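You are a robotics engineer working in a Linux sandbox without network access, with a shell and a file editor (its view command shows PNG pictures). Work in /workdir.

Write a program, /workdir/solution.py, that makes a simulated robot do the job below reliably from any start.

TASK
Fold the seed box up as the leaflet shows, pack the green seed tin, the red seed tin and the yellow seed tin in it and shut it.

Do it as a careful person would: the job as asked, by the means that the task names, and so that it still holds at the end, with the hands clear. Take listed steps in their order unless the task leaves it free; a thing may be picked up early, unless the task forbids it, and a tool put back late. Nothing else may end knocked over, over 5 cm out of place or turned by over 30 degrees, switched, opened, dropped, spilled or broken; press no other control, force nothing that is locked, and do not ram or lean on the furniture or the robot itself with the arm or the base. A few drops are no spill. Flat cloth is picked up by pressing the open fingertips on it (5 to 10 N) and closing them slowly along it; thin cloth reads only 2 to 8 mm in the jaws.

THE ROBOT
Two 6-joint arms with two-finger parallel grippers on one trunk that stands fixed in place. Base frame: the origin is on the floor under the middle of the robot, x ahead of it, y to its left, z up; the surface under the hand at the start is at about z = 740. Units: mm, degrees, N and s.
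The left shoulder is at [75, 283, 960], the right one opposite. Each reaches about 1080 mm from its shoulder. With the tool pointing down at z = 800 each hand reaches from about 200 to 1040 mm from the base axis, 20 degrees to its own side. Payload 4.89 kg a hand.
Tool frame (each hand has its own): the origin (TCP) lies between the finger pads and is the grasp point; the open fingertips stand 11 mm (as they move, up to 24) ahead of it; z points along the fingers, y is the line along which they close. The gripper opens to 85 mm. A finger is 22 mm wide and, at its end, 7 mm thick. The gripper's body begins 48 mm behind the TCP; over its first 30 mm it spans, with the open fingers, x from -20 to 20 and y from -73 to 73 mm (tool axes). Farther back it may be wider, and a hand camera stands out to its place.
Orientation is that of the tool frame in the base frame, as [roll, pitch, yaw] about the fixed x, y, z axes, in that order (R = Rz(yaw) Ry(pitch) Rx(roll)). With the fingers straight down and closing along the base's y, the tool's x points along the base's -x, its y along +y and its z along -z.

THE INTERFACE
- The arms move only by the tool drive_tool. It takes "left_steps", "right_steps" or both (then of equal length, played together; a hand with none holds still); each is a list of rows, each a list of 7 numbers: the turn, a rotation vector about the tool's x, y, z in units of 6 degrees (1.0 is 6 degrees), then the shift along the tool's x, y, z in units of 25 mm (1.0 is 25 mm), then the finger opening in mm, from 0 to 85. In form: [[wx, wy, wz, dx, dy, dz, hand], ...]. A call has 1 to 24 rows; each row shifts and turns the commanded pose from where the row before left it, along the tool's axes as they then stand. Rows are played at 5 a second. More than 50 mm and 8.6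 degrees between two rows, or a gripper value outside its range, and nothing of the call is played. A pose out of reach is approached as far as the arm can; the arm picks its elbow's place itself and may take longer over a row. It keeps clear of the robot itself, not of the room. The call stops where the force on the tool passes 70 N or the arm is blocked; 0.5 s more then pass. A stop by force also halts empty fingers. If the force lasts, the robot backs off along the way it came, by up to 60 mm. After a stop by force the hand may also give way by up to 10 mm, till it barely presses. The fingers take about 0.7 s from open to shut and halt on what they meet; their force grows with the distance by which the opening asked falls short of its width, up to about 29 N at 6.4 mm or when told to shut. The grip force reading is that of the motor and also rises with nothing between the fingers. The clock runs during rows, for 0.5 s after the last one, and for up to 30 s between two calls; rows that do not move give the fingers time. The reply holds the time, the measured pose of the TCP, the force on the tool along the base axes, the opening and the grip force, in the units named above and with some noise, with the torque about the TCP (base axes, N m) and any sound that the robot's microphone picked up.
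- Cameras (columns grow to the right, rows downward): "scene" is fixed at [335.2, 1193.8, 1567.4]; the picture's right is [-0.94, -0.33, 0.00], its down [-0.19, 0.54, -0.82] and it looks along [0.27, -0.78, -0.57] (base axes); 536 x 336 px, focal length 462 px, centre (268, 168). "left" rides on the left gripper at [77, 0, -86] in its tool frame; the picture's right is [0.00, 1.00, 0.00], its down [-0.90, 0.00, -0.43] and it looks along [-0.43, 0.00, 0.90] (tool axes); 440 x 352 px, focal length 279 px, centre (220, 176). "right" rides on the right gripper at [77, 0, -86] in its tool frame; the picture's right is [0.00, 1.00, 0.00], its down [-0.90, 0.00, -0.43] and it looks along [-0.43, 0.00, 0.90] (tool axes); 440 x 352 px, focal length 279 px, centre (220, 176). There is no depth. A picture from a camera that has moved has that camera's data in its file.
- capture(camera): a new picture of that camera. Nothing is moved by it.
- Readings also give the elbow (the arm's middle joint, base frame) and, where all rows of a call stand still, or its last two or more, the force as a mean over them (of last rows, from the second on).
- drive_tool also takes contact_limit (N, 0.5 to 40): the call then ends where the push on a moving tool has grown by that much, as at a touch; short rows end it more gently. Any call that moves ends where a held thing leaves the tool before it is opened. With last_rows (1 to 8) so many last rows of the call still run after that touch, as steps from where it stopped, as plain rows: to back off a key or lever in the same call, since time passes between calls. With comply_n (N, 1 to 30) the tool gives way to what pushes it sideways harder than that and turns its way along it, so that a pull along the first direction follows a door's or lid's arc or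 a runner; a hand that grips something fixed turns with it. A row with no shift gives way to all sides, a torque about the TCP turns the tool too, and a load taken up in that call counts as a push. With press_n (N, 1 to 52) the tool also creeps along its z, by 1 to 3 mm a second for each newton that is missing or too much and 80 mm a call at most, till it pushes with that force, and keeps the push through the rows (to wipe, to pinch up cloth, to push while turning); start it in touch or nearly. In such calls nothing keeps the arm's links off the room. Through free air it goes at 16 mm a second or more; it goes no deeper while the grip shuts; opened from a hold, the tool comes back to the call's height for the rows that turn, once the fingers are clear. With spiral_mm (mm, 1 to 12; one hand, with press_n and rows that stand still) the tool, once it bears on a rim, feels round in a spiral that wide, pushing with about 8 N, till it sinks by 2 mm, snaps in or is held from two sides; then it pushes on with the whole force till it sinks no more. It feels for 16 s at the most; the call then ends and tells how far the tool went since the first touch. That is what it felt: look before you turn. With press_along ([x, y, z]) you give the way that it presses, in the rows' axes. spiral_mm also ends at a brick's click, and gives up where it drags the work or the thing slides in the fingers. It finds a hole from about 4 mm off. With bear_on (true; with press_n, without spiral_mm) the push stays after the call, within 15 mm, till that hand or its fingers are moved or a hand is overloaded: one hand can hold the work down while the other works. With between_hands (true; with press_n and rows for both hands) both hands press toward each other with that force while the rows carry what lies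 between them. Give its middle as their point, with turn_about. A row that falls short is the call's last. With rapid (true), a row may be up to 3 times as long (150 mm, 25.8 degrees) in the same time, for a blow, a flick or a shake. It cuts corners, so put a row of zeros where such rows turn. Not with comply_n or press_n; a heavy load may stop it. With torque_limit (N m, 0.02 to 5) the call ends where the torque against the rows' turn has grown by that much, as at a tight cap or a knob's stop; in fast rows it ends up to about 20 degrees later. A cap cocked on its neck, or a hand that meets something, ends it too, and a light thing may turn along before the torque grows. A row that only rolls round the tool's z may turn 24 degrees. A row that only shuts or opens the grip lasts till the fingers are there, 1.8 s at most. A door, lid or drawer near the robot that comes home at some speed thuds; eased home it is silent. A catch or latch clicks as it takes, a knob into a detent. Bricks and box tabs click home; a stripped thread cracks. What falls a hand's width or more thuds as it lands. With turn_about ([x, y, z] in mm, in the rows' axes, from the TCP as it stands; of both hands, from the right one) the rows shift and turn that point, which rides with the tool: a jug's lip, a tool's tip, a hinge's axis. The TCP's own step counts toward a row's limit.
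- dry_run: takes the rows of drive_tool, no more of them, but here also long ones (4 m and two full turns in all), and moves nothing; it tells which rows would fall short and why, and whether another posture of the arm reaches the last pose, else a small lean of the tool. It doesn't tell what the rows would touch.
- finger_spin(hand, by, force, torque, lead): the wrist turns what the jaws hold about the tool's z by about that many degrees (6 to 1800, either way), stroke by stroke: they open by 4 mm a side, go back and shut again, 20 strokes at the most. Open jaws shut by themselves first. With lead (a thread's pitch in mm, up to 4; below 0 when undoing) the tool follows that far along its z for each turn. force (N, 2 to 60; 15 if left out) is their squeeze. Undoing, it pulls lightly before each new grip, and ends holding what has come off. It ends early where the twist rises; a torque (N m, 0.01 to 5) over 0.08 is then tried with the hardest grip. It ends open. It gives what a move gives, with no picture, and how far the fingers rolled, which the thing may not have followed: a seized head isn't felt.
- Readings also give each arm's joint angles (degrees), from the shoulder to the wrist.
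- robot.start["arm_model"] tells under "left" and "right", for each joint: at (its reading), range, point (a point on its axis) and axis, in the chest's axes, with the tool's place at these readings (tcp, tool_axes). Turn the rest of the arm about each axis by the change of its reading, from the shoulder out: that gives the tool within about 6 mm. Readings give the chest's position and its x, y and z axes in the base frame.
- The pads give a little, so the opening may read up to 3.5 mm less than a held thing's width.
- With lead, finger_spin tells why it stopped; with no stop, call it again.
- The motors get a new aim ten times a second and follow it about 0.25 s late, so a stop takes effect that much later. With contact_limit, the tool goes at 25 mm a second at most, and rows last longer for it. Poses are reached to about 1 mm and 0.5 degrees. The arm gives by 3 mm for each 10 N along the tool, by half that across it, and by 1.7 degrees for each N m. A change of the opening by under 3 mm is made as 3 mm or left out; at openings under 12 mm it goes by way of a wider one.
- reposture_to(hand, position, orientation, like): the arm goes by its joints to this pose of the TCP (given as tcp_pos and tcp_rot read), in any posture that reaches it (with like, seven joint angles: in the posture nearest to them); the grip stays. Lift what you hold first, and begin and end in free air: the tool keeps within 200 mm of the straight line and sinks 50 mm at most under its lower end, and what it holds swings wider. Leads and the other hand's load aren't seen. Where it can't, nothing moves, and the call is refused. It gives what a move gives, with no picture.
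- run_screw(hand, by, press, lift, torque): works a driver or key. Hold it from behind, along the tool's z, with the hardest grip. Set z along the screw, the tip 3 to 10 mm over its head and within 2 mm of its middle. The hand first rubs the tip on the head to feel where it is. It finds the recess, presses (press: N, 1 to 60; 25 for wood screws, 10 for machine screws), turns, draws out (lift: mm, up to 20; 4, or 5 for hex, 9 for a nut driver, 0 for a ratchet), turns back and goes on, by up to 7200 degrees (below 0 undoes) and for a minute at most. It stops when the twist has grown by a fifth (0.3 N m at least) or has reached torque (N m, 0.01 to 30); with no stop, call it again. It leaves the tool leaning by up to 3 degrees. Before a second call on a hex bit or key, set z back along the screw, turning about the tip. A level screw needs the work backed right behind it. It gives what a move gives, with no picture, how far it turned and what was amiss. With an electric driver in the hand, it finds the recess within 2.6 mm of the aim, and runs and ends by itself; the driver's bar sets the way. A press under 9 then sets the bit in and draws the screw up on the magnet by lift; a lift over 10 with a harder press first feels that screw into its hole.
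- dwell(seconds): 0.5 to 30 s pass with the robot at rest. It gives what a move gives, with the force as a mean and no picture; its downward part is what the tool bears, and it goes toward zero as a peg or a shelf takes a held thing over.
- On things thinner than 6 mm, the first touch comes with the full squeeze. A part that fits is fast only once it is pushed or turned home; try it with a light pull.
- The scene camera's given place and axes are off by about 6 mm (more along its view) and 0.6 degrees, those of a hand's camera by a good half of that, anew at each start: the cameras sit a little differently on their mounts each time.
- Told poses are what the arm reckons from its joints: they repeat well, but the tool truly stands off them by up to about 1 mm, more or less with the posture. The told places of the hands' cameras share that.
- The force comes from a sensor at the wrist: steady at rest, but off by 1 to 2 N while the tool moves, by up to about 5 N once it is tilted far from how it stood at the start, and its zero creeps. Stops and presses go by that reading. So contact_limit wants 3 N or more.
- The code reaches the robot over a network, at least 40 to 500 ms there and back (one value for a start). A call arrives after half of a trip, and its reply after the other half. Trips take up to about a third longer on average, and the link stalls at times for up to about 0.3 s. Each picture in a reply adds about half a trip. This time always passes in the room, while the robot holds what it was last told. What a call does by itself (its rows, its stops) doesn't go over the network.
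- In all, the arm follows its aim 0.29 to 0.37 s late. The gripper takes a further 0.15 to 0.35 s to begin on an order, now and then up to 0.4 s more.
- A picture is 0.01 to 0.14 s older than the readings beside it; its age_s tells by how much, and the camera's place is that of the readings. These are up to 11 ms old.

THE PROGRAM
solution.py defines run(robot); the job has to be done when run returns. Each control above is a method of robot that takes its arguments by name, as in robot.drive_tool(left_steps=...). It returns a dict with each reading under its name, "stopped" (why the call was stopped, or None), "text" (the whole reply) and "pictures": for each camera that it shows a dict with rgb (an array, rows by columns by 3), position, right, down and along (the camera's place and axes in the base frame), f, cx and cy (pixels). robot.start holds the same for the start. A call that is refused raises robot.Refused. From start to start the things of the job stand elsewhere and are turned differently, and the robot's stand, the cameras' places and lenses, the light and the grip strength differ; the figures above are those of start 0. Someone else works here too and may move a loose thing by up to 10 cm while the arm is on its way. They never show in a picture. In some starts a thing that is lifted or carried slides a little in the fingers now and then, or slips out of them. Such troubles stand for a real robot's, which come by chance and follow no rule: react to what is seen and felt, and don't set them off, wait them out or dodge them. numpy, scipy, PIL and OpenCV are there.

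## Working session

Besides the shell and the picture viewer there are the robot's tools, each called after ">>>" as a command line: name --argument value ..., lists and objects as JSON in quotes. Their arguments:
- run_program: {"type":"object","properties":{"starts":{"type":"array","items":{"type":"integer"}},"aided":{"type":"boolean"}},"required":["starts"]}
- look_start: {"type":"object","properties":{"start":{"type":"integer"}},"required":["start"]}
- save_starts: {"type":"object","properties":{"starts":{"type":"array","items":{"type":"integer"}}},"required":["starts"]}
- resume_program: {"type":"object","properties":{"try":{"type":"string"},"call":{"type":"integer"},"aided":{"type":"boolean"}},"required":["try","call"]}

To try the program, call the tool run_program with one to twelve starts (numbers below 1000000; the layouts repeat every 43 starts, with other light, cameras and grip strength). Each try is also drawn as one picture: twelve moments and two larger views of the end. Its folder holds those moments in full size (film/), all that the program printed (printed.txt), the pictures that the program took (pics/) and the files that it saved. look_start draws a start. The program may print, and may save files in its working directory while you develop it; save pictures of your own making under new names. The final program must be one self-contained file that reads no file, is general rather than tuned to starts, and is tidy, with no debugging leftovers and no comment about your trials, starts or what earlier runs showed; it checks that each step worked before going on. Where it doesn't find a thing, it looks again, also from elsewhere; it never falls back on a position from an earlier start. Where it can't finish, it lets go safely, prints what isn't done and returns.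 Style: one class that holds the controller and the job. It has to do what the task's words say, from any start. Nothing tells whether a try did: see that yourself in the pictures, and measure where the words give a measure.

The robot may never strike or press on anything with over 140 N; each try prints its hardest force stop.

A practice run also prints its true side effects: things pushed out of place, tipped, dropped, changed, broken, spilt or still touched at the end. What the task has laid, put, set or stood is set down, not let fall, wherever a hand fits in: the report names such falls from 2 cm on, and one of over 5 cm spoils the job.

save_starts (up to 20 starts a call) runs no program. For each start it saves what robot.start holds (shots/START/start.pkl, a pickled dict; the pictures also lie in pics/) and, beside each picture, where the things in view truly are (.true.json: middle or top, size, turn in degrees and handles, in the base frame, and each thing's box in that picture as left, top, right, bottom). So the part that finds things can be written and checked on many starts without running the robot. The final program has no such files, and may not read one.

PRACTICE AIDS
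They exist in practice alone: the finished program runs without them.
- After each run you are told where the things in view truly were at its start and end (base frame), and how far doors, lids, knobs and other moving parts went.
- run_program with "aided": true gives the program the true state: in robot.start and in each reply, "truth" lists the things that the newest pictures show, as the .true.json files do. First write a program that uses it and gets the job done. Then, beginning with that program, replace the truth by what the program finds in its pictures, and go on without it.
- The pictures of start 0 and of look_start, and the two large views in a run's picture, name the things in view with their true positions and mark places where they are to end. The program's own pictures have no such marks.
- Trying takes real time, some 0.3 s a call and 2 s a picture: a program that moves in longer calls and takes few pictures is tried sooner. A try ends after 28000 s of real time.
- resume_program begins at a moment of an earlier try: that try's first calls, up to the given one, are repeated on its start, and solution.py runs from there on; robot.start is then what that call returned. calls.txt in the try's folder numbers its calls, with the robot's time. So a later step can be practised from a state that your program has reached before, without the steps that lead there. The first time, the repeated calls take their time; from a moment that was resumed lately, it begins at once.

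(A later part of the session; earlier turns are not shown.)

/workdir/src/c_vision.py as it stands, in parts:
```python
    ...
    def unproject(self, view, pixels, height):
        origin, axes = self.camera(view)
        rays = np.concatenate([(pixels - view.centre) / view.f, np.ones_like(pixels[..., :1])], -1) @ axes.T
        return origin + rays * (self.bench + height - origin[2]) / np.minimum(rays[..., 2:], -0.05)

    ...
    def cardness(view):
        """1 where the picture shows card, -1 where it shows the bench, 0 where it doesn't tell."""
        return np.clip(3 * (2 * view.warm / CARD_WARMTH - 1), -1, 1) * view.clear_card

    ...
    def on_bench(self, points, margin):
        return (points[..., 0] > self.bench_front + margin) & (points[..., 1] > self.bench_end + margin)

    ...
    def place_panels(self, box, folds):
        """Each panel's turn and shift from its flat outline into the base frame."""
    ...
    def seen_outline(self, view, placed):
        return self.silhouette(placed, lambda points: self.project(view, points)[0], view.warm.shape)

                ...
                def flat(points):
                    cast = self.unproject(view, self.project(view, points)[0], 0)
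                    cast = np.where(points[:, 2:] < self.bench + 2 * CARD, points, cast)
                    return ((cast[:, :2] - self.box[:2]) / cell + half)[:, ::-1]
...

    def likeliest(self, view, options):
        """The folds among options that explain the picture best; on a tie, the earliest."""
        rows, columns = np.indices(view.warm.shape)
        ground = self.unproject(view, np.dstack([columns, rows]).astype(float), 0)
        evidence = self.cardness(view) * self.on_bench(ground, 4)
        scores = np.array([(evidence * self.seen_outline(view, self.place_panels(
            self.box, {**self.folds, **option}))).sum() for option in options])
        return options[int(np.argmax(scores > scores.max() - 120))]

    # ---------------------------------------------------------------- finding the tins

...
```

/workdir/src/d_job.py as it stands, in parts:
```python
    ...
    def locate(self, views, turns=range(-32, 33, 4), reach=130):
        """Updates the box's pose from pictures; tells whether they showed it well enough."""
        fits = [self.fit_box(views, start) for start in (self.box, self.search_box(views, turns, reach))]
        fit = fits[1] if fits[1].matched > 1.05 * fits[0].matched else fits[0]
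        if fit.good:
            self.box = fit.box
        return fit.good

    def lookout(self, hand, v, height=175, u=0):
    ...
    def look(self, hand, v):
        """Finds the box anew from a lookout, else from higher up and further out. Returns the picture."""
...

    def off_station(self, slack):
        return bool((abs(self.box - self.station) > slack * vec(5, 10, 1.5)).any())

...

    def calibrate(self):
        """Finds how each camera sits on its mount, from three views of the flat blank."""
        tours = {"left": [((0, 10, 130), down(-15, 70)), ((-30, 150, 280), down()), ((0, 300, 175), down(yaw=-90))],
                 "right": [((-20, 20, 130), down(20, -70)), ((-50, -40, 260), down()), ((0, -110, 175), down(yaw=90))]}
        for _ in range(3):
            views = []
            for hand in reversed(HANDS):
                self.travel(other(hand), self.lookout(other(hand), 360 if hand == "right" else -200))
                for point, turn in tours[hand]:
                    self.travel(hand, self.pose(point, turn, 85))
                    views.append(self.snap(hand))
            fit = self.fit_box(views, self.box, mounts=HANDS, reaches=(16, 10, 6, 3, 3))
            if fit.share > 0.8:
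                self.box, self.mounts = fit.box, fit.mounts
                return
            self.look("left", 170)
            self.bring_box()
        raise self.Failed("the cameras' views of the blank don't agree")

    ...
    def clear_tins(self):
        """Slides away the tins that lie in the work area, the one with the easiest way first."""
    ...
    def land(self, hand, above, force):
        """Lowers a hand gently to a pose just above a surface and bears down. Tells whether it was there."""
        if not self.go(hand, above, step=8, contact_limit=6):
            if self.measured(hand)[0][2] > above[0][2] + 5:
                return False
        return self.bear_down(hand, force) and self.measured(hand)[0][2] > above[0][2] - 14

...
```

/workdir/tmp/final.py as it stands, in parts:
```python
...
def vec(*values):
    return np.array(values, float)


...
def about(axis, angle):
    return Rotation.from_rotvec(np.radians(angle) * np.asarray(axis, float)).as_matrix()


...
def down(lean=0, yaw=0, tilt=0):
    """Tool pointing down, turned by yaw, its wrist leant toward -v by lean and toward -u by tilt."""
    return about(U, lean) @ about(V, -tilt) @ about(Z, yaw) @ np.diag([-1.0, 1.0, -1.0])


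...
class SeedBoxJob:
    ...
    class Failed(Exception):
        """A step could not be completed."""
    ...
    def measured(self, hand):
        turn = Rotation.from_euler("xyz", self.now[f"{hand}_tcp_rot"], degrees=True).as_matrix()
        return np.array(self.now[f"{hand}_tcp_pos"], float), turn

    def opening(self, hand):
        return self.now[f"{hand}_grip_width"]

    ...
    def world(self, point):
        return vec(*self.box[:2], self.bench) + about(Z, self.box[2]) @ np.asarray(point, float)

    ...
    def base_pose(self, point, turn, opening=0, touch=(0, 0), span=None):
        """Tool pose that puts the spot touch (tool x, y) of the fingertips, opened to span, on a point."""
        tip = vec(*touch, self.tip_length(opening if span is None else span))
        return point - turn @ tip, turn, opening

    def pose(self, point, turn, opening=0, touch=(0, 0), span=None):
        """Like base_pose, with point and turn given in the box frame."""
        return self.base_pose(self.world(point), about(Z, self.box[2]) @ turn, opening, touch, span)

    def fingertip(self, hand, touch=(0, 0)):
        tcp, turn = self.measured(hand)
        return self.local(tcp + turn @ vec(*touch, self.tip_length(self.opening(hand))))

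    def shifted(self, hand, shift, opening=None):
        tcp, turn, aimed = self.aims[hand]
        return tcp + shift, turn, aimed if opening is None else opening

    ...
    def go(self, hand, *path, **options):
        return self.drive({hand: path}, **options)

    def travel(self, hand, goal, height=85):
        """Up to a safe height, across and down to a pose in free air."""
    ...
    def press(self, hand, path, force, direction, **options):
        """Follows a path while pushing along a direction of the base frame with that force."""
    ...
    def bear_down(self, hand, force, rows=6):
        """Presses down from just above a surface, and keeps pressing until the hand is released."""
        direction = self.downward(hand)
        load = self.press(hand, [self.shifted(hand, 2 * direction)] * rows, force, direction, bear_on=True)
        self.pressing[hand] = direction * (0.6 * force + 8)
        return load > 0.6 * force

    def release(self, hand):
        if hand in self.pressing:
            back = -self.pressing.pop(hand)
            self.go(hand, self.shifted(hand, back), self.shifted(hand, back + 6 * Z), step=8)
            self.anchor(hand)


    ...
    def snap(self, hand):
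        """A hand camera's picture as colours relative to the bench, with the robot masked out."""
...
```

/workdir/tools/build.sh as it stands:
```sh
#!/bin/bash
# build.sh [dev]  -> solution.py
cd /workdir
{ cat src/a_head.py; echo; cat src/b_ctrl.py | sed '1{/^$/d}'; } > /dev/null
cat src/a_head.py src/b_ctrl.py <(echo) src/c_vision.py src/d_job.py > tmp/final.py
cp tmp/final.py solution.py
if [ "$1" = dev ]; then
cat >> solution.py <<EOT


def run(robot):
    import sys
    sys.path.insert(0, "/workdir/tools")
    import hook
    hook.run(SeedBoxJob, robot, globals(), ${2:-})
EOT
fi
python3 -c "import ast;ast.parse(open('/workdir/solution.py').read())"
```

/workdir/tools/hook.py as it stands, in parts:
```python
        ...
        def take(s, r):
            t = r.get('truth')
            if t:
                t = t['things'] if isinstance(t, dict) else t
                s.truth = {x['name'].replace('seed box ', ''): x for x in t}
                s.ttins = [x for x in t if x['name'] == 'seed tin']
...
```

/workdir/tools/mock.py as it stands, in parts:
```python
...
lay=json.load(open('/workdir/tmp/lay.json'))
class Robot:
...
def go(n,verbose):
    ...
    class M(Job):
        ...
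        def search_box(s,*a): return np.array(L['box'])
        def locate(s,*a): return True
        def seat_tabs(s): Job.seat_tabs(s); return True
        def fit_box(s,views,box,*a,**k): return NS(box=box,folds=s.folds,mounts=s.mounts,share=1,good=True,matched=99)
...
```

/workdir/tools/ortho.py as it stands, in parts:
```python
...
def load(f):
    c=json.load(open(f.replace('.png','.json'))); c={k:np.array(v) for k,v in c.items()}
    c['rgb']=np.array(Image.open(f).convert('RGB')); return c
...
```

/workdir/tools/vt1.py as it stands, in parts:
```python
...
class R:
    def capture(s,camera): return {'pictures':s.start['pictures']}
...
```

```bash
cd /workdir; ls -la --time-style=full-iso runs/028_start10/log.txt runs/028_start18/log.txt runs/028_start1*/s0*; cut -c1-200 runs/028_start10/log.txt | head -70
```

```text
-rw-r--r-- 1 agent agent 5671 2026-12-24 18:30:53.894037460 +0000 runs/028_start10/log.txt
-rw-r--r-- 1 agent agent 7628 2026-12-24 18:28:38.608953879 +0000 runs/028_start10/s000_survey.pkl
-rw-r--r-- 1 agent agent 7722 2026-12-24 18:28:43.043085050 +0000 runs/028_start10/s003_set_out.pkl
-rw-r--r-- 1 agent agent 6252 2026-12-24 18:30:56.314037563 +0000 runs/028_start18/log.txt
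-rw-r--r-- 1 agent agent 6557 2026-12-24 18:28:38.606177727 +0000 runs/028_start18/s000_survey.pkl
-rw-r--r-- 1 agent agent 6263 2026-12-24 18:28:43.343215815 +0000 runs/028_start18/s003_set_out.pkl
## 0 survey real 0s
1 2 survey |l4 (540,250,1100) w85.1 |r4 (540,-250,1100) w85.1  BOX(707.3,11.7,-0.3)
2 2 survey CAP left 
3 2 survey CAP right 
      tin green (607,-272) 28 (87.8,58.9) whole err(2.7,-6.1) 0
      tin red (953,-113) -2 (90.9,59.0) whole err(7.8,-6.5) 1
      tin yellow (942,-259) -56 (85.5,56.3) whole err(5.9,-7.7) -0
      fit (707,12.5,-0.2) m186 s0.93 err(-0.1,0.8,0.1)
      fit (707,12.5,-0.2) m186 s0.93 err(-0.1,0.8,0.1)
## 3 set_out real 4s
4 5 travel<bring_box |r5 (-92.6,-243,201) w0.0 
5 8 travel<bring_box |l11 (0.0,0.4,110) w70.4 
6 8 bring_box<set_out CAP left 
      fit (707,12.6,-0.0) m40 s0.83 err(-0.7,1.0,0.3)
      fit (706,-48.5,-0.8) m44 s0.92 err(-0.9,-60.2,-0.5)
7 10 travel<bring_box |l4 (-0.2,-0.4,62.8) w70.4 
8 13 land<bring_box conta=6 |l7 (0.1,1.0,6.8) w70.4 
9 16 press<bear_down press=15 |l6 (-0.8,1.8,1.2) w73.3 e(-0.5,1.7,-4.8) F(-0.1,1.4,14.8) 
10 18 press<bring_box press=15 |l22 (54.1,-166,1.7) w71.0 e(55.4,-165,8.7) F(-0.8,0.3,3.9) >> 'stopped in row 11 (left hand): the held ['stopped in row 11 (left hand): the held thing left the tool; th
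11 22 press<bring_box press=15 |l14 (1.9,-2.5,1.1) w73.0 e(3.1,-1.8,7.5) F(1.3,-4.4,13.7)  BOX(645.9,180.7,-8.8)
12 23 release<travel |l4 (1.8,-2.2,10.9) w60.5 e(0.4,0.1,-2.2) >> 'stopped in row 4 (left hand): the held  ['stopped in row 4 (left hand): the held thing left the tool; the commanded pose is now the m
13 24 release<travel |l1 (2.0,-2.3,15.5) w70.4 
14 28 travel<look |l15 (-0.3,170,174) w0.0 
15 28 look<bring_box CAP left 
      fit (614,235,-0.0) m0 s0.00 err(-31.6,53.8,8.8)
      fit (645,184,-8.7) m72 s0.67 err(-0.5,2.8,0.2)
16 31 travel<bring_box |l12 (0.5,-0.1,111) w70.1 
17 31 bring_box<set_out CAP left 
      fit (645,182,-9.0) m43 s0.91 err(-0.7,1.0,-0.2)
      fit (645,182,-9.1) m44 s0.94 err(-0.6,1.0,-0.2)
18 33 travel<bring_box |l3 (-0.1,-0.5,61.9) w70.1 
19 36 land<bring_box conta=6 |l7 (0.1,0.2,7.7) w70.1 
20 39 press<bear_down press=15 |l6 (-1.3,0.8,1.1) w72.3 e(-0.9,0.9,-4.6) F(0.0,0.2,16.5) 
21 41 press<bring_box press=15 |l6 (0.8,-1.3,1.2) w72.3 e(2.2,-1.2,8.5) F(1.5,-3.7,14.0)  BOX(626.6,209.4,-8.9)
22 42 release<travel |l4 (0.2,-0.3,6.6) w69.4 e(-1.3,0.8,-8.9) >> 'stopped in row 3 (left hand): the held  ['stopped in row 3 (left hand): the held thing left the tool; the commanded pose is now the m
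23 44 release<travel |l2 (1.7,-1.2,15.6) w69.4 
24 47 travel<look |l15 (0.4,170,175) w0.0 
25 47 look<bring_box CAP left 
      fit (636,233,-8.1) m14 s0.16 err(9.2,22.9,0.8)
      fit (627,212,-8.4) m65 s0.72 err(0.6,2.2,0.5)
26 51 travel<bring_box |l12 (0.6,0.6,110) w70.4 
27 51 bring_box<set_out CAP left 
      fit (626,210,-9.1) m41 s0.91 err(-0.6,-0.1,-0.1)
      fit (626,210,-9.2) m42 s0.93 err(-0.6,-0.4,-0.2)
28 53 travel<bring_box |l3 (-0.1,-0.2,62.6) w70.4 
29 56 land<bring_box conta=6 |l7 (0.5,0.2,7.5) w70.4 
30 58 press<bear_down press=15 |l6 (-0.5,0.5,1.3) w72.0 e(-0.2,0.4,-4.3) F(-1.0,1.2,16.0) 
31 60 press<bring_box press=15 |l4 (0.2,-0.8,1.2) w72.0 e(2.2,-1.0,7.7) F(1.1,-2.8,14.2)  BOX(620.8,222.2,-8.3)
32 61 release<travel |l4 (0.1,0.0,4.6) w69.4 e(-0.9,0.7,-10.9) >> 'stopped in row 3 (left hand): the held  ['stopped in row 3 (left hand): the held thing left the tool; the commanded pose is now the m
33 62 release<travel |l2 (0.7,-0.6,15.7) w69.4 
34 66 travel<look |l15 (0.9,170,174) w0.0 
35 66 look<bring_box CAP left 
      fit (621,225,-8.8) m61 s0.71 err(-0.0,2.5,-0.6)
      fit (621,225,-8.0) m62 s0.72 err(0.1,2.6,0.3)
36 70 travel<bring_box |l12 (0.3,0.0,111) w70.4 
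37 70 bring_box<set_out CAP left 
      fit (621,223,-8.6) m46 s0.92 err(-0.1,0.9,-0.3)
      fit (621,223,-8.6) m47 s0.94 err(-0.1,0.6,-0.3)
38 71 travel<bring_box |l3 (0.2,-0.1,62.0) w70.4 
39 74 land<bring_box conta=6 |l7 (0.3,-0.2,7.8) w70.4 
40 76 press<bear_down press=15 |l6 (-0.8,0.5,1.4) w73.0 e(-0.4,0.5,-4.5) F(-1.6,0.4,16.5) 
41 78 press<bring_box press=15 |l4 (0.0,-1.4,1.0) w72.3 e(1.9,-1.6,7.9) F(0.0,-2.4,13.3)  BOX(619.6,226.4,-7.9)
42 79 release<travel |l4 (1.8,-1.5,11.9) w60.5 e(0.5,-0.7,-1.5) >> 'stopped in row 4 (left hand): the held  ['stopped in row 4 (left hand): the held thing left the tool; the commanded pose is now the 
43 80 release<travel |l1 (1.5,-0.3,15.5) w70.1 
44 84 travel<look |l15 (-0.9,170,175) w0.0 
45 84 look<bring_box CAP left 
      fit (619,222,-8.6) m43 s0.49 err(-0.9,-5.2,-0.7)
      fit (620,229,-8.3) m61 s0.73 err(0.5,2.2,-0.4)
46 88 travel<bring_box |l12 (-0.7,-0.4,110) w70.7 
47 88 bring_box<set_out CAP left 
```

```bash
cd /workdir; cat > exp/s1.py <<'EOF'
s=job
def tb():
    s.box=s.tb(); return s.box.copy()
def trial(name,spot,turn,w,N,shift,rot,step,parts=1):
    tb(); s.travel('left',s.pose((*spot,25),turn,w),height=25)
    s.go('left',s.pose((*spot,6),turn,w),step=10)
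    s.bear_down('left',N,rows=5)
    for k in range(parts):
        b0=tb(); t0=s.measured('left')[0]; p,R,g=s.aims['left']
        n=max(int(np.linalg.norm(shift)/step),int(abs(rot)/1.5),1)
        s.press('left',[(p+vec(*shift,0)*(i+1)/n,about(Z,rot*(i+1)/n)@R,g) for i in range(n)],N,-Z)
        b1=tb(); print(name,'tool',f((s.measured('left')[0]-t0)[:2]),rot,'box',f(b1-b0),'F',f(s.now['left_contact_force']),'w',s.opening('left'))
    s.release('left')
s.travel('right',s.base_pose(vec(600,-300,960),down()))
tb(); s.travel('left',s.pose((0,0,60),down()))
s.snap('left'); s.take(s.robot.capture(camera='scene'))
trial('shut 8N fast',(0,0),down(),0,8,(0,50),0,12)
trial('shut 8N slow',(0,0),down(),0,8,(0,40),0,4)
trial('shut 3N',(0,0),down(),0,3,(0,40),0,6)
trial('shut lean 8N',(0,0),down(-20),0,8,(0,40),0,6)
trial('open 8N slow',(0,0),down(),70,8,(0,-40),0,4)
trial('open 8N x',(0,0),down(),70,8,(-40,0),0,4)
trial('open85 4N turn',(0,0),down(),85,4,(0,0),15,4)
trial('open85 12N turn',(0,0),down(),85,12,(0,0),15,4)
trial('shut lid',(0,290),down(),0,8,(-40,0),0,5)
trial('shut lid 3N',(0,290),down(),0,3,(40,0),0,5)
trial('shut flap 3N',(0,338),down(),0,3,(-40,0),0,5)
trial('shut flap 8N',(0,338),down(),0,8,(40,0),0,5)
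EOF
tools/build.sh dev 'script="/workdir/exp/s1.py"'
```

```text
(no output)
```

>>> resume_program --try "028_start10" --call 3 --aided true

```text
start 10: the program ran to its end; ended at 109 s after 65 calls; force stops 0; side effects: none; picture: runs/029_start10/film.png
truly, at the start (base frame, mm): seed box middle [707.0, 12.0, 741.0], turned 0.0 degrees; seed tin middle [604.0, -266.0, 749.0], turned 28.0 degrees; seed box inside top [707.0, 13.0, 743.0], turned 0.0 degrees; seed tin middle [945.0, -106.0, 749.0], turned -3.0 degrees; seed tin middle [936.0, -251.0, 749.0], turned 124.0 degrees; seed box left back ear middle [586.0, 129.0, 741.0], turned to 0.0 degrees (shut 90.0, open 0.0); seed box left lid wing middle [596.0, 245.0, 741.0], turned to 0.0 degrees (shut 90.0, open 0.0); seed box inner wall middle [706.0, -163.0, 741.0], turned to -0.0 degrees (shut 90.0, open 0.0); seed box wall top middle [707.0, -134.0, 741.0], turned to -0.0 degrees (shut 90.0, open 0.0); seed box left front ear middle [585.0, -105.0, 741.0], turned to -0.0 degrees (shut 90.0, open 0.0); seed box front wall middle [707.0, -106.0, 741.0], turned to -0.0 degrees (shut 90.0, open 0.0); seed box left side middle [585.0, 12.0, 741.0], turned to 0.0 degrees (shut 90.0, open 0.0); seed box back wall middle [708.0, 129.0, 741.0], turned to -0.0 degrees (shut 90.0, open 0.0); seed box lid middle [708.0, 241.0, 741.0], turned to 0.0 degrees (shut 90.0, open 0.0); seed box lid flap middle [709.0, 349.0, 741.0], turned to 0.0 degrees (shut 90.0, open 0.0); seed box right front ear middle [829.0, -106.0, 741.0], turned to -0.0 degrees (shut 90.0, open 0.0)
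truly, at the end (base frame, mm): seed box middle [677.0, 74.0, 742.0], turned -1.0 degrees; seed tin middle [604.0, -266.0, 749.0], turned 28.0 degrees; seed box inside top [677.0, 76.0, 743.0], turned -1.0 degrees; seed tin middle [945.0, -106.0, 749.0], turned -3.0 degrees; seed tin middle [936.0, -251.0, 749.0], turned 124.0 degrees; seed box lid flap middle [683.0, 411.0, 742.0], turned to -0.0 degrees (shut 90.0, open 0.0); seed box lid middle [681.0, 303.0, 742.0], turned to 0.0 degrees (shut 90.0, open 0.0); seed box right lid wing middle [793.0, 304.0, 742.0], turned to 0.1 degrees (shut 90.0, open 0.0); seed box left lid wing middle [569.0, 308.0, 742.0], turned to 0.1 degrees (shut 90.0, open 0.0); seed box back wall middle [679.0, 191.0, 742.0], turned to -0.0 degrees (shut 90.0, open 0.0); seed box right back ear middle [801.0, 188.0, 742.0], turned to 0.2 degrees (shut 90.0, open 0.0); seed box left back ear middle [557.0, 193.0, 742.0], turned to 0.2 degrees (shut 90.0, open 0.0); seed box inner wall middle [674.0, -101.0, 742.0], turned to -0.0 degrees (shut 90.0, open 0.0); seed box wall top middle [674.0, -72.0, 742.0], turned to 0.0 degrees (shut 90.0, open 0.0); seed box left front ear middle [553.0, -42.0, 742.0], turned to 0.0 degrees (shut 90.0, open 0.0); seed box right side middle [799.0, 72.0, 742.0], turned to 0.2 degrees (shut 90.0, open 0.0)
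truly, parts that move: seed box left back ear turns from 90 (shut) to 0 (open) degrees: 0 at the start, 0 to 0.2 on the way, 0.2 at the end; seed box left lid wing turns from 90 (shut) to 0 (open) degrees: 0 at the start, 0 to 0.1 on the way, 0.1 at the end; seed box inner wall turns from 90 (shut) to 0 (open) degrees: -0 at the start, -0 to -0 on the way, -0 at the end; seed box wall top turns from 90 (shut) to 0 (open) degrees: -0 at the start, -0 to -0 on the way, 0 at the end; seed box left front ear turns from 90 (shut) to 0 (open) degrees: -0 at the start, -0 to -0 on the way, 0 at the end; seed box front wall turns from 90 (shut) to 0 (open) degrees: -0 at the start, -0 to 0.2 on the way, 0.1 at the end; seed box left side turns from 90 (shut) to 0 (open) degrees: 0 at the start, 0 to 0.2 on the way, 0.2 at the end; seed box back wall turns from 90 (shut) to 0 (open) degrees: -0 at the start, -0 to -0 on the way, -0 at the end
resumed /workdir/runs/028_start10/s003_set_out.pkl
shut 8N fast tool (-0.6,49.1) 0 box (1.0,25.7,-0.1) F (-0.8,-3.0,7.0) w 0.0
shut 8N slow tool (0.1,38.9) 0 box (1.6,21.3,-0.2) F (0.0,-3.2,7.8) w 0.0
shut 3N tool (-0.1,40.2) 0 box (1.5,11.3,0.0) F (-1.5,-1.2,3.8) w 0.0
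shut lean 8N tool (-0.5,40.0) 0 box (0.3,23.2,-0.1) F (0.8,-2.7,7.6) w 0.0
open 8N slow tool (-0.2,-38.8) 0 box (0.4,-22.1,0.0) F (-1.4,3.8,8.1) w 72.0
open 8N x tool (-39.4,0.1) 0 box (-36.2,1.0,-2.0) F (3.7,0.3,8.0) w 71.7
open85 4N turn tool (0.0,0.3) 15 box (-0.2,-0.1,0.1) F (0.6,1.2,4.2) w 85.1
open85 12N turn tool (0.9,0.5) 15 box (-0.2,-0.1,0.1) F (1.1,1.9,10.7) w 86.4
shut lid tool (-38.9,0.4) 0 box (-19.0,0.6,3.2) F (3.7,0.1,7.1) w 0.0
shut lid 3N tool (39.6,-0.4) 0 box (9.0,0.2,-1.9) F (-1.4,0.3,2.9) w 0.0
shut flap 3N tool (-39.3,-0.2) 0 box (-5.7,1.4,2.9) F (1.2,0.0,2.3) w 0.0
shut flap 8N tool (38.6,-0.3) 0 box (17.6,-0.1,-2.8) F (-4.6,1.4,9.6) w 0.0
```

```bash
cd /workdir
python3 - <<'EOF'
s=open('src/d_job.py').read()
a=s.index("    def off_station(self, slack):"); b=s.index("    def calibrate(self):")
s=s[:a]+'''    def drag_box(self):
        """Drags the box toward the work place under a fingertip, which slips; the right camera watches."""
        watch = vec(self.station[0], min(self.box[1], self.station[1]) - 270, self.bench + 230)
        self.travel("right", self.base_pose(watch, down(12, 90)))
        self.travel("left", self.pose((0, 0, 62), down()))
        if not self.land("left", self.pose((0, 0, 7), down()), 12):
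            return
        leeway = (85, 85) if self.folds["near side"] < 15 else (50, 30)
        for _ in range(6):
            if not self.locate([self.snap("right")], range(-16, 17, 4)):
                return
            way = (self.station - self.box)[:2]
            if (abs(way) < (3, 6)).all() or (abs(self.fingertip("left")[:2]) > leeway).any():
                return
            way[1] *= way[0] > -40
            stroke = 1.3 * way * min(1, 1.3 * min(leeway) / np.linalg.norm(way))
            stroke[0] = max(stroke[0], self.bench_front + 25 - self.measured("left")[0][0])
            self.press("left", [self.shifted("left", vec(*stroke, 0))] * 2, 12, -Z, step=12)
            self.box = self.box + 0.6 * vec(*stroke, 0)

    def turn_box(self):
        """Pushes one end of the blank away from the robot, so that it swings round its other half."""
        angle = -np.clip(self.box[2], -16, 30)
        spot, pivot = (vec(-132, 255, 0), vec(0, -60, 0)) if angle < 0 else (vec(-92.5, -180, 0), vec(0, 180, 0))
        self.travel("right", self.base_pose(vec(self.station[0], -280, self.bench + 230), down()))
        self.travel("left", self.pose(spot + vec(-14, 0, 12), down(), touch=(-11, 0)))
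        if self.go("left", self.pose(spot - 12 * U, down(), touch=(-11, 0)), step=4, contact_limit=6):
            turns = [about(Z, a) for a in np.linspace(0, angle, 6)]
            self.go("left", *(self.pose(pivot + t @ (spot - pivot), t @ down(), touch=(-11, 0)) for t in turns), step=8)
            self.box = vec(*self.world(pivot - turns[-1] @ pivot)[:2], self.box[2] + angle)
            self.go("left", self.shifted("left", -8 * U))

    def bring_box(self, slack=1.0):
        """Brings the box to the work place, square to the bench as long as its ends lie flat."""
        for _ in range(10):
            off = abs(self.box - self.station) / (6, 12, 2)
            askew = off[2] > slack and self.folds["front wall"] < 15
            if off[:2].max() <= slack and not askew:
                return
            self.clear_tins()
            if askew and off[:2].max() < 4:
                self.turn_box()
            else:
                self.drag_box()
            self.look("left", 170)
        raise self.Failed("the box could not be brought within reach of both hands")

'''+s[b:]
s=s.replace('''        fit = fits[1] if fits[1].matched > 1.05 * fits[0].matched else fits[0]
        if fit.good:
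            self.box = fit.box
        return fit.good
''','''        scores = [sum(self.agreement(view, fit.box, self.folds) for view in views) for fit in fits]
        fit = fits[1] if scores[1] > scores[0] + 300 * fits[0].good else fits[0]
        if fit.good:
            self.box = fit.box
        return fit.good
''')
open('src/d_job.py','w').write(s)
s=open('src/c_vision.py').read()
a=s.index("    def likeliest(self"); b=s.index("    # ---------------------------------------------------------------- finding the tins")
s=s[:a]+'''    def agreement(self, view, box, folds):
        """How many more pixels of card than of bench the box would cover."""
        rows, columns = np.indices(view.warm.shape)
        ground = self.unproject(view, np.dstack([columns, rows]).astype(float), 0)
        evidence = self.cardness(view) * self.on_bench(ground, 4)
        return (evidence * self.seen_outline(view, self.place_panels(box, folds))).sum()

    def likeliest(self, view, options):
        """The folds among options that explain the picture best; on a tie, the earliest."""
        scores = np.array([self.agreement(view, self.box, {**self.folds, **option}) for option in options])
        return options[int(np.argmax(scores > scores.max() - 120))]

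'''+s[b:]
open('src/c_vision.py','w').write(s)
s=open('tools/mock.py').read()
s=s.replace("        def locate(s,*a): return True","        def locate(s,*a): return True\n        def agreement(s,*a): return 0")
open('tools/mock.py','w').write(s)
EOF
tools/build.sh; python3 tools/mock.py 2 7 | head -12;  python3 tools/mock.py 1 5 18 10 11 17 | grep -v slide; python3 -c "
import json;L=json.load(open('/workdir/tmp/lay.json'))
for k,v in L.items(): print(k,v['front'],[round(x) for x in v['box']],end=' | ')"
```

```text
   slide green [ 893. -138.] -> [ 833 -147]
The box is folded, packed and shut.
7 front 550 station [662. 195.   0.] calls 204 pics 44 t 526 {'survey': 2, 'set_out': 99, 'fold_sides': 53, 'fold_ears': 67, 'fold_front': 60, 'fold_lid_flaps': 88, 'fold_back_wall': 27, 'pack': 72, 'shut': 52}
    survey {'gap': 350, 'ml': 270, 'mr': 209, 'low': 162, 'jl': -4, 'jr': 4}
    drag_box<bring_box {'gap': 196, 'ml': 124, 'mr': 202, 'low': 162, 'jl': 97, 'jr': -79}
    look<bring_box {'gap': 188, 'ml': 250, 'mr': 202, 'low': 162, 'jl': 97, 'jr': -79}
    turn_box<bring_box {'gap': 399, 'ml': 346, 'mr': 225, 'low': 162, 'jl': 68, 'jr': -73}
    calibrate<set_out {'gap': 89, 'ml': 258, 'mr': 70, 'low': 162, 'jl': 115, 'jr': 105}
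    pin<fold_sides {'gap': 154, 'ml': 278, 'mr': 142, 'low': 153, 'jl': 106, 'jr': -66}
    catch_edge<swing {'gap': 72, 'ml': 138, 'mr': 21, 'low': 153, 'jl': 116, 'jr': 43}
    swing<fold_side {'gap': 49, 'ml': 157, 'mr': 169, 'low': 153, 'jl': 2, 'jr': 30}
    back_off<fold_side {'gap': 56, 'ml': 173, 'mr': 169, 'low': 153, 'jl': 2, 'jr': 30}
The box is folded, packed and shut.
5 front 648 station [760.  90.   0.] calls 207 pics 44 t 530 
    lift_lid<fold_back_wall {'gap': 13, 'ml': 142, 'mr': 95, 'low': 136, 'jl': 115, 'jr': 22}
The box is folded, packed and shut.
18 front 648 station [760.  90.   0.] calls 207 pics 44 t 533 
    lift_lid<fold_back_wall {'gap': 13, 'ml': 141, 'mr': 94, 'low': 136, 'jl': 115, 'jr': 22}
The box is folded, packed and shut.
10 front 500 station [612. 235.   0.] calls 201 pics 43 t 521 
The box is folded, packed and shut.
11 front 600 station [712. 145.   0.] calls 207 pics 44 t 540 
The box is folded, packed and shut.
17 front 456 station [568. 260.   0.] calls 200 pics 42 t 517 
0 550 [777, 216, -3] | 1 502 [686, 198, 2] | 2 600 [824, 218, 13] | 3 506 [743, 218, 12] | 4 594 [773, 283, 12] | 5 648 [829, 102, 23] | 6 498 [669, 110, 20] | 7 550 [803, 146, 28] | 8 500 [655, 139, 1] | 9 602 [815, 207, 4] | 10 500 [707, 12, 0] | 11 600 [838, 5, 26] | 12 548 [752, 239, -22] | 13 548 [804, 289, -18] | 14 600 [762, 68, 7] | 15 496 [628, 144, 1] | 16 600 [747, 202, 2] | 17 456 [596, 141, -11] | 18 648 [808, 199, -15] | 19 548 [713, 176, -4] | 
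```

```bash
cd /workdir; tools/build.sh dev
```

```text
(no output)
```

>>> run_program --starts '[10,18,11]' --aided true

```text
start 10: the program ran to its end; ended at 191 s after 97 calls; force stops 0; side effects: none; picture: runs/030_start10/film.png
truly, at the start (base frame, mm): seed box middle [707.0, 12.0, 741.0], turned 0.0 degrees; seed tin middle [604.0, -266.0, 749.0], turned 28.0 degrees; seed box inside top [707.0, 13.0, 743.0], turned 0.0 degrees; seed tin middle [945.0, -106.0, 749.0], turned -3.0 degrees; seed tin middle [936.0, -251.0, 749.0], turned 124.0 degrees; seed box left back ear middle [586.0, 129.0, 741.0], turned to 0.0 degrees (shut 90.0, open 0.0); seed box left lid wing middle [596.0, 245.0, 741.0], turned to 0.0 degrees (shut 90.0, open 0.0); seed box inner wall middle [706.0, -163.0, 741.0], turned to -0.0 degrees (shut 90.0, open 0.0); seed box wall top middle [707.0, -134.0, 741.0], turned to -0.0 degrees (shut 90.0, open 0.0); seed box left front ear middle [585.0, -105.0, 741.0], turned to -0.0 degrees (shut 90.0, open 0.0); seed box front wall middle [707.0, -106.0, 741.0], turned to -0.0 degrees (shut 90.0, open 0.0); seed box left side middle [585.0, 12.0, 741.0], turned to 0.0 degrees (shut 90.0, open 0.0); seed box back wall middle [708.0, 129.0, 741.0], turned to -0.0 degrees (shut 90.0, open 0.0); seed box lid middle [708.0, 241.0, 741.0], turned to 0.0 degrees (shut 90.0, open 0.0); seed box lid flap middle [709.0, 349.0, 741.0], turned to 0.0 degrees (shut 90.0, open 0.0); seed box right front ear middle [829.0, -106.0, 741.0], turned to -0.0 degrees (shut 90.0, open 0.0)
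truly, at the end (base frame, mm): seed box middle [607.0, 233.0, 741.0], turned -1.0 degrees; seed box inside top [607.0, 235.0, 743.0], turned -1.0 degrees; seed tin middle [945.0, -106.0, 749.0], turned -3.0 degrees; seed box back wall middle [609.0, 350.0, 742.0], turned to 0.0 degrees (shut 90.0, open 0.0); seed box lid middle [611.0, 462.0, 742.0], turned to -0.0 degrees (shut 90.0, open 0.0); seed box right lid wing middle [723.0, 464.0, 742.0], turned to 0.1 degrees (shut 90.0, open 0.0); seed box right back ear middle [731.0, 348.0, 742.0], turned to 0.2 degrees (shut 90.0, open 0.0); seed box left lid wing middle [499.0, 467.0, 742.0], turned to 0.2 degrees (shut 90.0, open 0.0); seed box left back ear middle [487.0, 351.0, 742.0], turned to 0.2 degrees (shut 90.0, open 0.0); seed box lid flap middle [612.0, 570.0, 741.0], turned to 0.0 degrees (shut 90.0, open 0.0); seed box right side middle [729.0, 231.0, 742.0], turned to 0.4 degrees (shut 90.0, open 0.0); seed box inner wall middle [604.0, 58.0, 742.0], turned to 0.0 degrees (shut 90.0, open 0.0); seed box left side middle [485.0, 235.0, 742.0], turned to 0.5 degrees (shut 90.0, open 0.0); seed box wall top middle [605.0, 87.0, 742.0], turned to 0.0 degrees (shut 90.0, open 0.0); seed box front wall middle [605.0, 116.0, 742.0], turned to 0.0 degrees (shut 90.0, open 0.0); seed box right front ear middle [727.0, 114.0, 742.0], turned to -0.0 degrees (shut 90.0, open 0.0)
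truly, parts that move: seed box left back ear turns from 90 (shut) to 0 (open) degrees: 0 at the start, 0 to 0.2 on the way, 0.2 at the end; seed box left lid wing turns from 90 (shut) to 0 (open) degrees: 0 at the start, 0 to 0.2 on the way, 0.2 at the end; seed box inner wall turns from 90 (shut) to 0 (open) degrees: -0 at the start, -0 to -0 on the way, 0 at the end; seed box wall top turns from 90 (shut) to 0 (open) degrees: -0 at the start, -0 to -0 on the way, 0 at the end; seed box left front ear turns from 90 (shut) to 0 (open) degrees: -0 at the start, -0 to -0 on the way, 0 at the end; seed box front wall turns from 90 (shut) to 0 (open) degrees: -0 at the start, -0 to 0.1 on the way, 0 at the end; seed box left side turns from 90 (shut) to 0 (open) degrees: 0 at the start, 0 to 0.5 on the way, 0.5 at the end; seed box back wall turns from 90 (shut) to 0 (open) degrees: -0 at the start, -0 to 0.1 on the way, 0 at the end
survey ok: call 3, 2s, real 4s
Stopped: the box could not be brought within reach of both hands. Not done: setting the blank out, folding the sides, folding the ears, folding the front wall, folding the lid's wings and flap, raising the back wall, packing the tins, shutting the lid.
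BW=0 IW=0 LBE=0 LLW=0 LS=0 L=-0 LF=0 RBE=0 RLW=0 RS=0 WT=0

start 18: the program ran to its end; ended at 207 s after 108 calls; force stops 1, the hardest at 70 N; side effects: none; picture: runs/030_start18/film.png
truly, at the start (base frame, mm): seed box middle [808.0, 199.0, 741.0], turned -15.0 degrees; seed tin middle [876.0, -235.0, 749.0], turned 15.0 degrees; seed box inside top [809.0, 201.0, 743.0], turned -15.0 degrees; seed tin middle [754.0, -146.0, 749.0], turned -41.0 degrees; seed tin middle [1017.0, -206.0, 749.0], turned -9.0 degrees; seed box left front ear middle [660.0, 117.0, 741.0], turned to -0.0 degrees (shut 90.0, open 0.0); seed box left side middle [690.0, 230.0, 741.0], turned to 0.0 degrees (shut 90.0, open 0.0); seed box left back ear middle [720.0, 343.0, 741.0], turned to 0.0 degrees (shut 90.0, open 0.0); seed box front wall middle [778.0, 86.0, 741.0], turned to -0.0 degrees (shut 90.0, open 0.0); seed box wall top middle [771.0, 58.0, 741.0], turned to -0.0 degrees (shut 90.0, open 0.0); seed box inner wall middle [764.0, 30.0, 741.0], turned to -0.0 degrees (shut 90.0, open 0.0)
truly, at the end (base frame, mm): seed box middle [766.0, 86.0, 741.0], turned -1.0 degrees; seed tin middle [876.0, -235.0, 749.0], turned 15.0 degrees; seed box inside top [766.0, 88.0, 743.0], turned -1.0 degrees; seed tin middle [707.0, -199.0, 749.0], turned -41.0 degrees; seed box left back ear middle [664.0, 205.0, 766.0], turned to -1.8 degrees (shut 90.0, open 0.0); seed box front wall middle [764.0, -31.0, 742.0], turned to 0.1 degrees (shut 90.0, open 0.0); seed box wall top middle [764.0, -60.0, 742.0], turned to -0.0 degrees (shut 90.0, open 0.0); seed box right front ear middle [868.0, -34.0, 766.0], turned to -0.0 degrees (shut 90.0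, open 0.0); seed box left lid wing middle [659.0, 321.0, 742.0], turned to 0.1 degrees (shut 90.0, open 0.0); seed box right side middle [870.0, 84.0, 766.0], turned to 73.2 degrees (shut 90.0, open 0.0); seed box inner wall middle [763.0, -89.0, 742.0], turned to -0.0 degrees (shut 90.0, open 0.0); seed box left side middle [663.0, 88.0, 766.0], turned to 73.8 degrees (shut 90.0, open 0.0); seed box back wall middle [768.0, 203.0, 742.0], turned to 0.8 degrees (shut 90.0, open 0.0); seed box lid middle [770.0, 315.0, 742.0], turned to -1.0 degrees (shut 90.0, open 0.0); seed box right back ear middle [872.0, 201.0, 766.0], turned to -0.0 degrees (shut 90.0, open 0.0); seed box lid flap middle [772.0, 423.0, 742.0], turned to 0.0 degrees (shut 90.0, open 0.0)
truly, parts that move: seed box left front ear turns from 90 (shut) to 0 (open) degrees: -0 at the start, -16.1 to 0.1 on the way, -3.3 at the end; seed box left side turns from 90 (shut) to 0 (open) degrees: 0 at the start, 0 to 142.6 on the way, 73.8 at the end; seed box left back ear turns from 90 (shut) to 0 (open) degrees: 0 at the start, -16.1 to 0.5 on the way, -1.8 at the end; seed box front wall turns from 90 (shut) to 0 (open) degrees: -0 at the start, -0 to 0.1 on the way, 0.1 at the end; seed box wall top turns from 90 (shut) to 0 (open) degrees: -0 at the start, -0 to -0 on the way, -0 at the end; seed box inner wall turns from 90 (shut) to 0 (open) degrees: -0 at the start, -0 to -0 on the way, -0 at the end; seed box right front ear turns from 90 (shut) to 0 (open) degrees: -0 at the start, -11.2 to -0 on the way, -0 at the end; seed box right side turns from 90 (shut) to 0 (open) degrees: 0 at the start, 0 to 140.6 on the way, 73.2 at the end
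survey ok: call 3, 2s, real 4s
set_out ok: call 78, 143s, real 223s
fold_sides ok: call 102, 196s, real 332s
Stopped: stopped in row 8 (left hand): the force on the tool passed its limit at 70 N (the readings are from after the stop); the commanded pose is now the measured one. Not done: folding the ears, folding the front wall, folding the lid's wings and flap, raising the back wall, packing the tins, shutting the lid.
BW=1 FW=0 IW=-0 LBE=-2 LFE=-3 LLW=0 LS=74 L=-1 RFE=-0 RS=73 WT=-0

start 11: the program ran to its end; ended at 192 s after 100 calls; force stops 0; side effects: none; picture: runs/030_start11/film.png
truly, at the start (base frame, mm): seed box middle [838.0, 5.0, 741.0], turned 26.0 degrees; seed tin middle [661.0, -118.0, 749.0], turned 83.0 degrees; seed box inside top [837.0, 7.0, 743.0], turned 26.0 degrees; seed tin middle [674.0, -303.0, 749.0], turned -83.0 degrees; seed tin middle [935.0, -264.0, 749.0], turned 144.0 degrees; seed box left lid wing middle [634.0, 164.0, 741.0], turned to 0.0 degrees (shut 90.0, open 0.0); seed box lid middle [736.0, 211.0, 741.0], turned to 0.0 degrees (shut 90.0, open 0.0); seed box lid flap middle [688.0, 307.0, 741.0], turned to 0.0 degrees (shut 90.0, open 0.0); seed box left back ear middle [677.0, 55.0, 741.0], turned to 0.0 degrees (shut 90.0, open 0.0); seed box back wall middle [786.0, 110.0, 741.0], turned to -0.0 degrees (shut 90.0, open 0.0); seed box right lid wing middle [835.0, 264.0, 741.0], turned to 0.0 degrees (shut 90.0, open 0.0); seed box right back ear middle [895.0, 164.0, 741.0], turned to 0.0 degrees (shut 90.0, open 0.0); seed box left front ear middle [781.0, -154.0, 741.0], turned to -0.0 degrees (shut 90.0, open 0.0); seed box left side middle [729.0, -49.0, 741.0], turned to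 0.0 degrees (shut 90.0, open 0.0)
truly, at the end (base frame, mm): seed box middle [715.0, 151.0, 741.0], turned 1.0 degrees; seed tin middle [785.0, -334.0, 749.0], turned 83.0 degrees; seed box inside top [715.0, 152.0, 743.0], turned 1.0 degrees; seed tin middle [673.0, -305.0, 749.0], turned -82.0 degrees; seed tin middle [935.0, -264.0, 749.0], turned 144.0 degrees; seed box back wall middle [714.0, 268.0, 742.0], turned to 0.0 degrees (shut 90.0, open 0.0); seed box lid middle [713.0, 380.0, 742.0], turned to -0.0 degrees (shut 90.0, open 0.0); seed box left lid wing middle [601.0, 382.0, 742.0], turned to 0.1 degrees (shut 90.0, open 0.0); seed box left back ear middle [592.0, 266.0, 742.0], turned to 0.3 degrees (shut 90.0, open 0.0); seed box right lid wing middle [825.0, 385.0, 742.0], turned to 0.1 degrees (shut 90.0, open 0.0); seed box right back ear middle [836.0, 269.0, 742.0], turned to 0.3 degrees (shut 90.0, open 0.0); seed box lid flap middle [712.0, 488.0, 742.0], turned to 0.0 degrees (shut 90.0, open 0.0); seed box left side middle [593.0, 149.0, 742.0], turned to 0.4 degrees (shut 90.0, open 0.0); seed box inner wall middle [717.0, -24.0, 742.0], turned to 0.0 degrees (shut 90.0, open 0.0); seed box right side middle [838.0, 152.0, 742.0], turned to 0.4 degrees (shut 90.0, open 0.0); seed box wall top middle [717.0, 5.0, 742.0], turned to -0.0 degrees (shut 90.0, open 0.0)
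truly, parts that move: seed box left lid wing turns from 90 (shut) to 0 (open) degrees: 0 at the start, 0 to 0.1 on the way, 0.1 at the end; seed box lid turns from 90 (shut) to 0 (open) degrees: 0 at the start, -0.1 to 0 on the way, -0 at the end; seed box lid flap turns from 90 (shut) to 0 (open) degrees: 0 at the start, 0 to 0 on the way, 0 at the end; seed box left back ear turns from 90 (shut) to 0 (open) degrees: 0 at the start, 0 to 0.3 on the way, 0.3 at the end; seed box back wall turns from 90 (shut) to 0 (open) degrees: -0 at the start, -0 to 0.1 on the way, 0 at the end; seed box right lid wing turns from 90 (shut) to 0 (open) degrees: 0 at the start, 0 to 0.1 on the way, 0.1 at the end; seed box right back ear turns from 90 (shut) to 0 (open) degrees: 0 at the start, 0 to 0.3 on the way, 0.3 at the end; seed box left front ear turns from 90 (shut) to 0 (open) degrees: -0 at the start, -0 to 0.3 on the way, 0.2 at the end
survey ok: call 3, 2s, real 5s
Stopped: the box could not be brought within reach of both hands. Not done: setting the blank out, folding the sides, folding the ears, folding the front wall, folding the lid's wings and flap, raising the back wall, packing the tins, shutting the lid.
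BW=0 IW=0 LBE=0 LLW=0 LS=0 L=-0 LF=0 RBE=0 RLW=0 RS=0 WT=-0
```

```bash
cd /workdir; ls -la --time-style=full-iso runs/030_*/log.txt runs/030_*/s000*; cut -c1-170 runs/030_start10/log.txt | sed -n '10,62p'; echo; grep -A1 -E "CAP|turn_box" runs/030_start11/log.txt | grep -v '^--' | cut -c1-130 | sed -n '14,60p'
```

```text
-rw-r--r-- 1 agent agent  8367 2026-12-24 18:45:52.566075365 +0000 runs/030_start10/log.txt
-rw-r--r-- 1 agent agent  7628 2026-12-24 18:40:54.579161535 +0000 runs/030_start10/s000_survey.pkl
-rw-r--r-- 1 agent agent  8705 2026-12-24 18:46:09.074087169 +0000 runs/030_start11/log.txt
-rw-r--r-- 1 agent agent  7225 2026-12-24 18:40:55.834998483 +0000 runs/030_start11/s000_survey.pkl
-rw-r--r-- 1 agent agent 10022 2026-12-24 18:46:42.490790951 +0000 runs/030_start18/log.txt
-rw-r--r-- 1 agent agent  6557 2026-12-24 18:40:56.409986485 +0000 runs/030_start18/s000_survey.pkl
## 3 set_out real 4s
4 6 travel<drag_box |r13 (-91.8,-271,230) w0.0 
5 10 travel<drag_box |l12 (-0.5,0.4,62.6) w0.0 
6 13 land<drag_box conta=6 |l7 (0.8,-0.7,6.4) w0.0 
7 15 press<bear_down press=12 |l6 (0.5,0.1,1.3) w0.0 e(0.7,-0.0,-3.8) F(0.5,0.7,11.6) 
8 15 drag_box<bring_box CAP right 
      fit (715,13.7,-1.0) m91 s0.84 err(7.6,2.1,-0.7)
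      fit (715,13.7,-1.0) m90 s0.83 err(7.6,2.1,-0.7)
9 18 press<drag_box press=12 |l12 (-136,-2.4,1.4) w0.0 e(4.3,0.1,5.7) F(5.1,0.5,10.3)  BOX(622.2,8.8,-5.0)
10 18 drag_box<bring_box CAP right 
      fit (629,10.8,-5.6) m78 s0.93 err(7.2,2.0,-0.5)
      fit (629,10.8,-5.6) m79 s0.94 err(7.2,2.0,-0.5)
11 22 press<drag_box press=12 |l13 (-76.8,138,1.4) w0.0 e(1.9,-1.8,5.5) F(-0.5,-4.6,10.5)  BOX(613.9,100.9,-8.9)
12 22 drag_box<bring_box CAP right 
      fit (621,104,-9.3) m63 s0.98 err(7.0,3.4,-0.5)
      fit (621,104,-9.3) m63 s0.98 err(7.1,3.4,-0.4)
13 26 press<drag_box press=12 |l13 (-94.0,181,1.5) w0.0 e(0.7,-1.9,5.7) F(-0.2,-3.7,11.6)  BOX(604.4,204.5,-14.2)
14 26 drag_box<bring_box CAP right 
      fit (612,210,-15.1) m16 s1.00 err(8.0,5.1,-0.9)
      fit (612,210,-15.1) m17 s1.00 err(7.9,5.0,-0.9)
15 27 release<travel |l3 (-74.4,97.8,18.0) w0.0 e(-0.6,0.2,1.7) 
16 31 travel<look |l16 (0.7,170,174) w0.0 
17 31 look<bring_box CAP left 
      fit (604,206,-14.9) m54 s0.69 err(-0.9,0.8,-0.7)
      fit (603,206,-14.9) m54 s0.69 err(-0.9,0.8,-0.7)
18 35 travel<turn_box |r13 (135,-467,230) w0.0 
19 39 travel<turn_box |l14 (-119,-180,11.9) w0.0 
20 40 turn_box<bring_box conta=6 |l4 (-115,-179,-0.5) w0.0 
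21 44 turn_box<bring_box |l17 (-6.8,-194,-0.6) w0.0  BOX(654.2,202.0,-1.4)
22 46 turn_box<bring_box |l1 (-111,-179,-0.9) w0.0 
23 49 travel<look |l16 (1.3,170,175) w0.0 
24 49 look<bring_box CAP left 
      fit (654,204,-1.0) m66 s0.76 err(-0.2,2.0,0.4)
      fit (654,204,-1.0) m66 s0.76 err(-0.1,2.0,0.4)
25 53 travel<drag_box |r13 (-34.7,-270,231) w0.0 
26 57 travel<drag_box |l14 (-0.2,0.1,61.5) w0.0 
27 60 land<drag_box conta=6 |l7 (-0.0,0.2,6.8) w0.0 
28 62 press<bear_down press=12 |l6 (-1.0,0.7,1.3) w0.0 e(-0.8,0.6,-3.8) F(1.1,0.1,12.8) 
29 62 drag_box<bring_box CAP right 
      fit (661,204,-2.0) m82 s0.91 err(7.1,1.6,-0.6)
      fit (661,204,-2.0) m84 s0.91 err(7.1,1.7,-0.6)
30 64 press<drag_box press=12 |l7 (-68.7,-0.8,1.4) w0.0 e(2.3,0.3,6.7) F(4.4,0.4,10.0)  BOX(615.3,201.3,-3.2)
31 64 drag_box<bring_box CAP right 
      fit (622,203,-4.0) m81 s0.99 err(6.8,1.9,-0.7)
      fit (622,203,-4.0) m80 s0.99 err(6.8,1.9,-0.7)
32 66 press<drag_box press=12 |l5 (-43.8,38.3,1.4) w0.0 e(1.0,-1.6,5.3) F(0.6,-4.1,11.6)  BOX(608.4,224.6,-4.0)
33 66 drag_box<bring_box CAP right 
      fit (616,227,-4.4) m73 s1.00 err(7.2,2.2,-0.4)
      fit (616,227,-4.4) m73 s1.00 err(7.2,2.2,-0.4)
34 68 press<drag_box press=12 |l2 (-39.4,25.4,1.6) w0.0 e(0.4,-1.7,6.3) F(0.0,-4.5,12.0)  BOX(607.0,231.2,-4.3)
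35 68 drag_box<bring_box CAP right 
      fit (614,233,-4.8) m70 s1.00 err(7.3,2.3,-0.5)
      fit (614,233,-4.8) m70 s1.00 err(7.3,2.3,-0.5)

23 41 drag_box<bring_box CAP right 
      fit (707,144,17.0) m40 s1.00 err(-7.9,-1.6,0.2)
25 43 drag_box<bring_box CAP right 
      fit (708,150,16.8) m41 s1.00 err(-8.0,-1.7,0.0)
28 48 look<bring_box CAP left 
      fit (714,152,16.0) m56 s0.95 err(-1.7,-0.2,-0.7)
29 52 travel<turn_box |r13 (-126,-414,230) w0.0 
30 56 travel<turn_box |l15 (-156,256,10.8) w0.0 
31 57 turn_box<bring_box conta=6 |l3 (-155,255,0.2) w0.0 
32 61 turn_box<bring_box |l17 (-51.2,282,-0.3) w0.0  BOX(741.2,153.1,1.8)
33 62 turn_box<bring_box |l1 (-151,255,-0.1) w0.0 
34 66 travel<look |l16 (-0.4,169,174) w0.0 
35 66 look<bring_box CAP left 
      fit (741,152,1.3) m63 s0.90 err(-0.7,-1.2,-0.6)
40 78 drag_box<bring_box CAP right 
      fit (735,152,2.3) m81 s0.98 err(-6.4,-1.0,0.4)
42 80 drag_box<bring_box CAP right 
      fit (715,150,1.2) m77 s0.96 err(-6.2,-0.9,0.4)
44 81 drag_box<bring_box CAP right 
      fit (709,150,1.0) m80 s1.00 err(-6.2,-0.8,0.4)
47 87 look<bring_box CAP left 
      fit (715,151,-0.0) m59 s0.97 err(-0.9,0.4,-0.6)
51 95 drag_box<bring_box CAP right 
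      fit (710,150,0.9) m79 s1.00 err(-6.0,-1.0,0.3)
54 101 look<bring_box CAP left 
      fit (715,151,0.0) m59 s0.97 err(-0.8,0.2,-0.6)
58 109 drag_box<bring_box CAP right 
      fit (709,150,1.0) m78 s0.97 err(-6.2,-0.9,0.4)
61 115 look<bring_box CAP left 
      fit (714,152,-0.0) m58 s0.95 err(-1.1,0.9,-0.6)
65 124 drag_box<bring_box CAP right 
      fit (709,150,0.9) m76 s0.96 err(-6.1,-0.8,0.3)
68 129 look<bring_box CAP left 
      fit (715,151,0.0) m59 s0.97 err(-0.8,0.4,-0.6)
72 138 drag_box<bring_box CAP right 
      fit (709,150,1.0) m78 s0.99 err(-6.2,-0.8,0.4)
75 143 look<bring_box CAP left 
      fit (715,151,-0.0) m59 s0.97 err(-0.7,0.7,-0.6)
79 152 drag_box<bring_box CAP right 
      fit (709,150,1.0) m79 s1.00 err(-6.1,-0.9,0.3)
82 157 look<bring_box CAP left 
      fit (715,151,0.0) m59 s0.95 err(-0.4,0.6,-0.5)
86 166 drag_box<bring_box CAP right 
      fit (709,150,1.0) m80 s1.00 err(-6.1,-1.0,0.3)
89 171 look<bring_box CAP left 
      fit (714,152,-0.0) m59 s0.97 err(-0.9,0.8,-0.6)
93 180 drag_box<bring_box CAP right 
```

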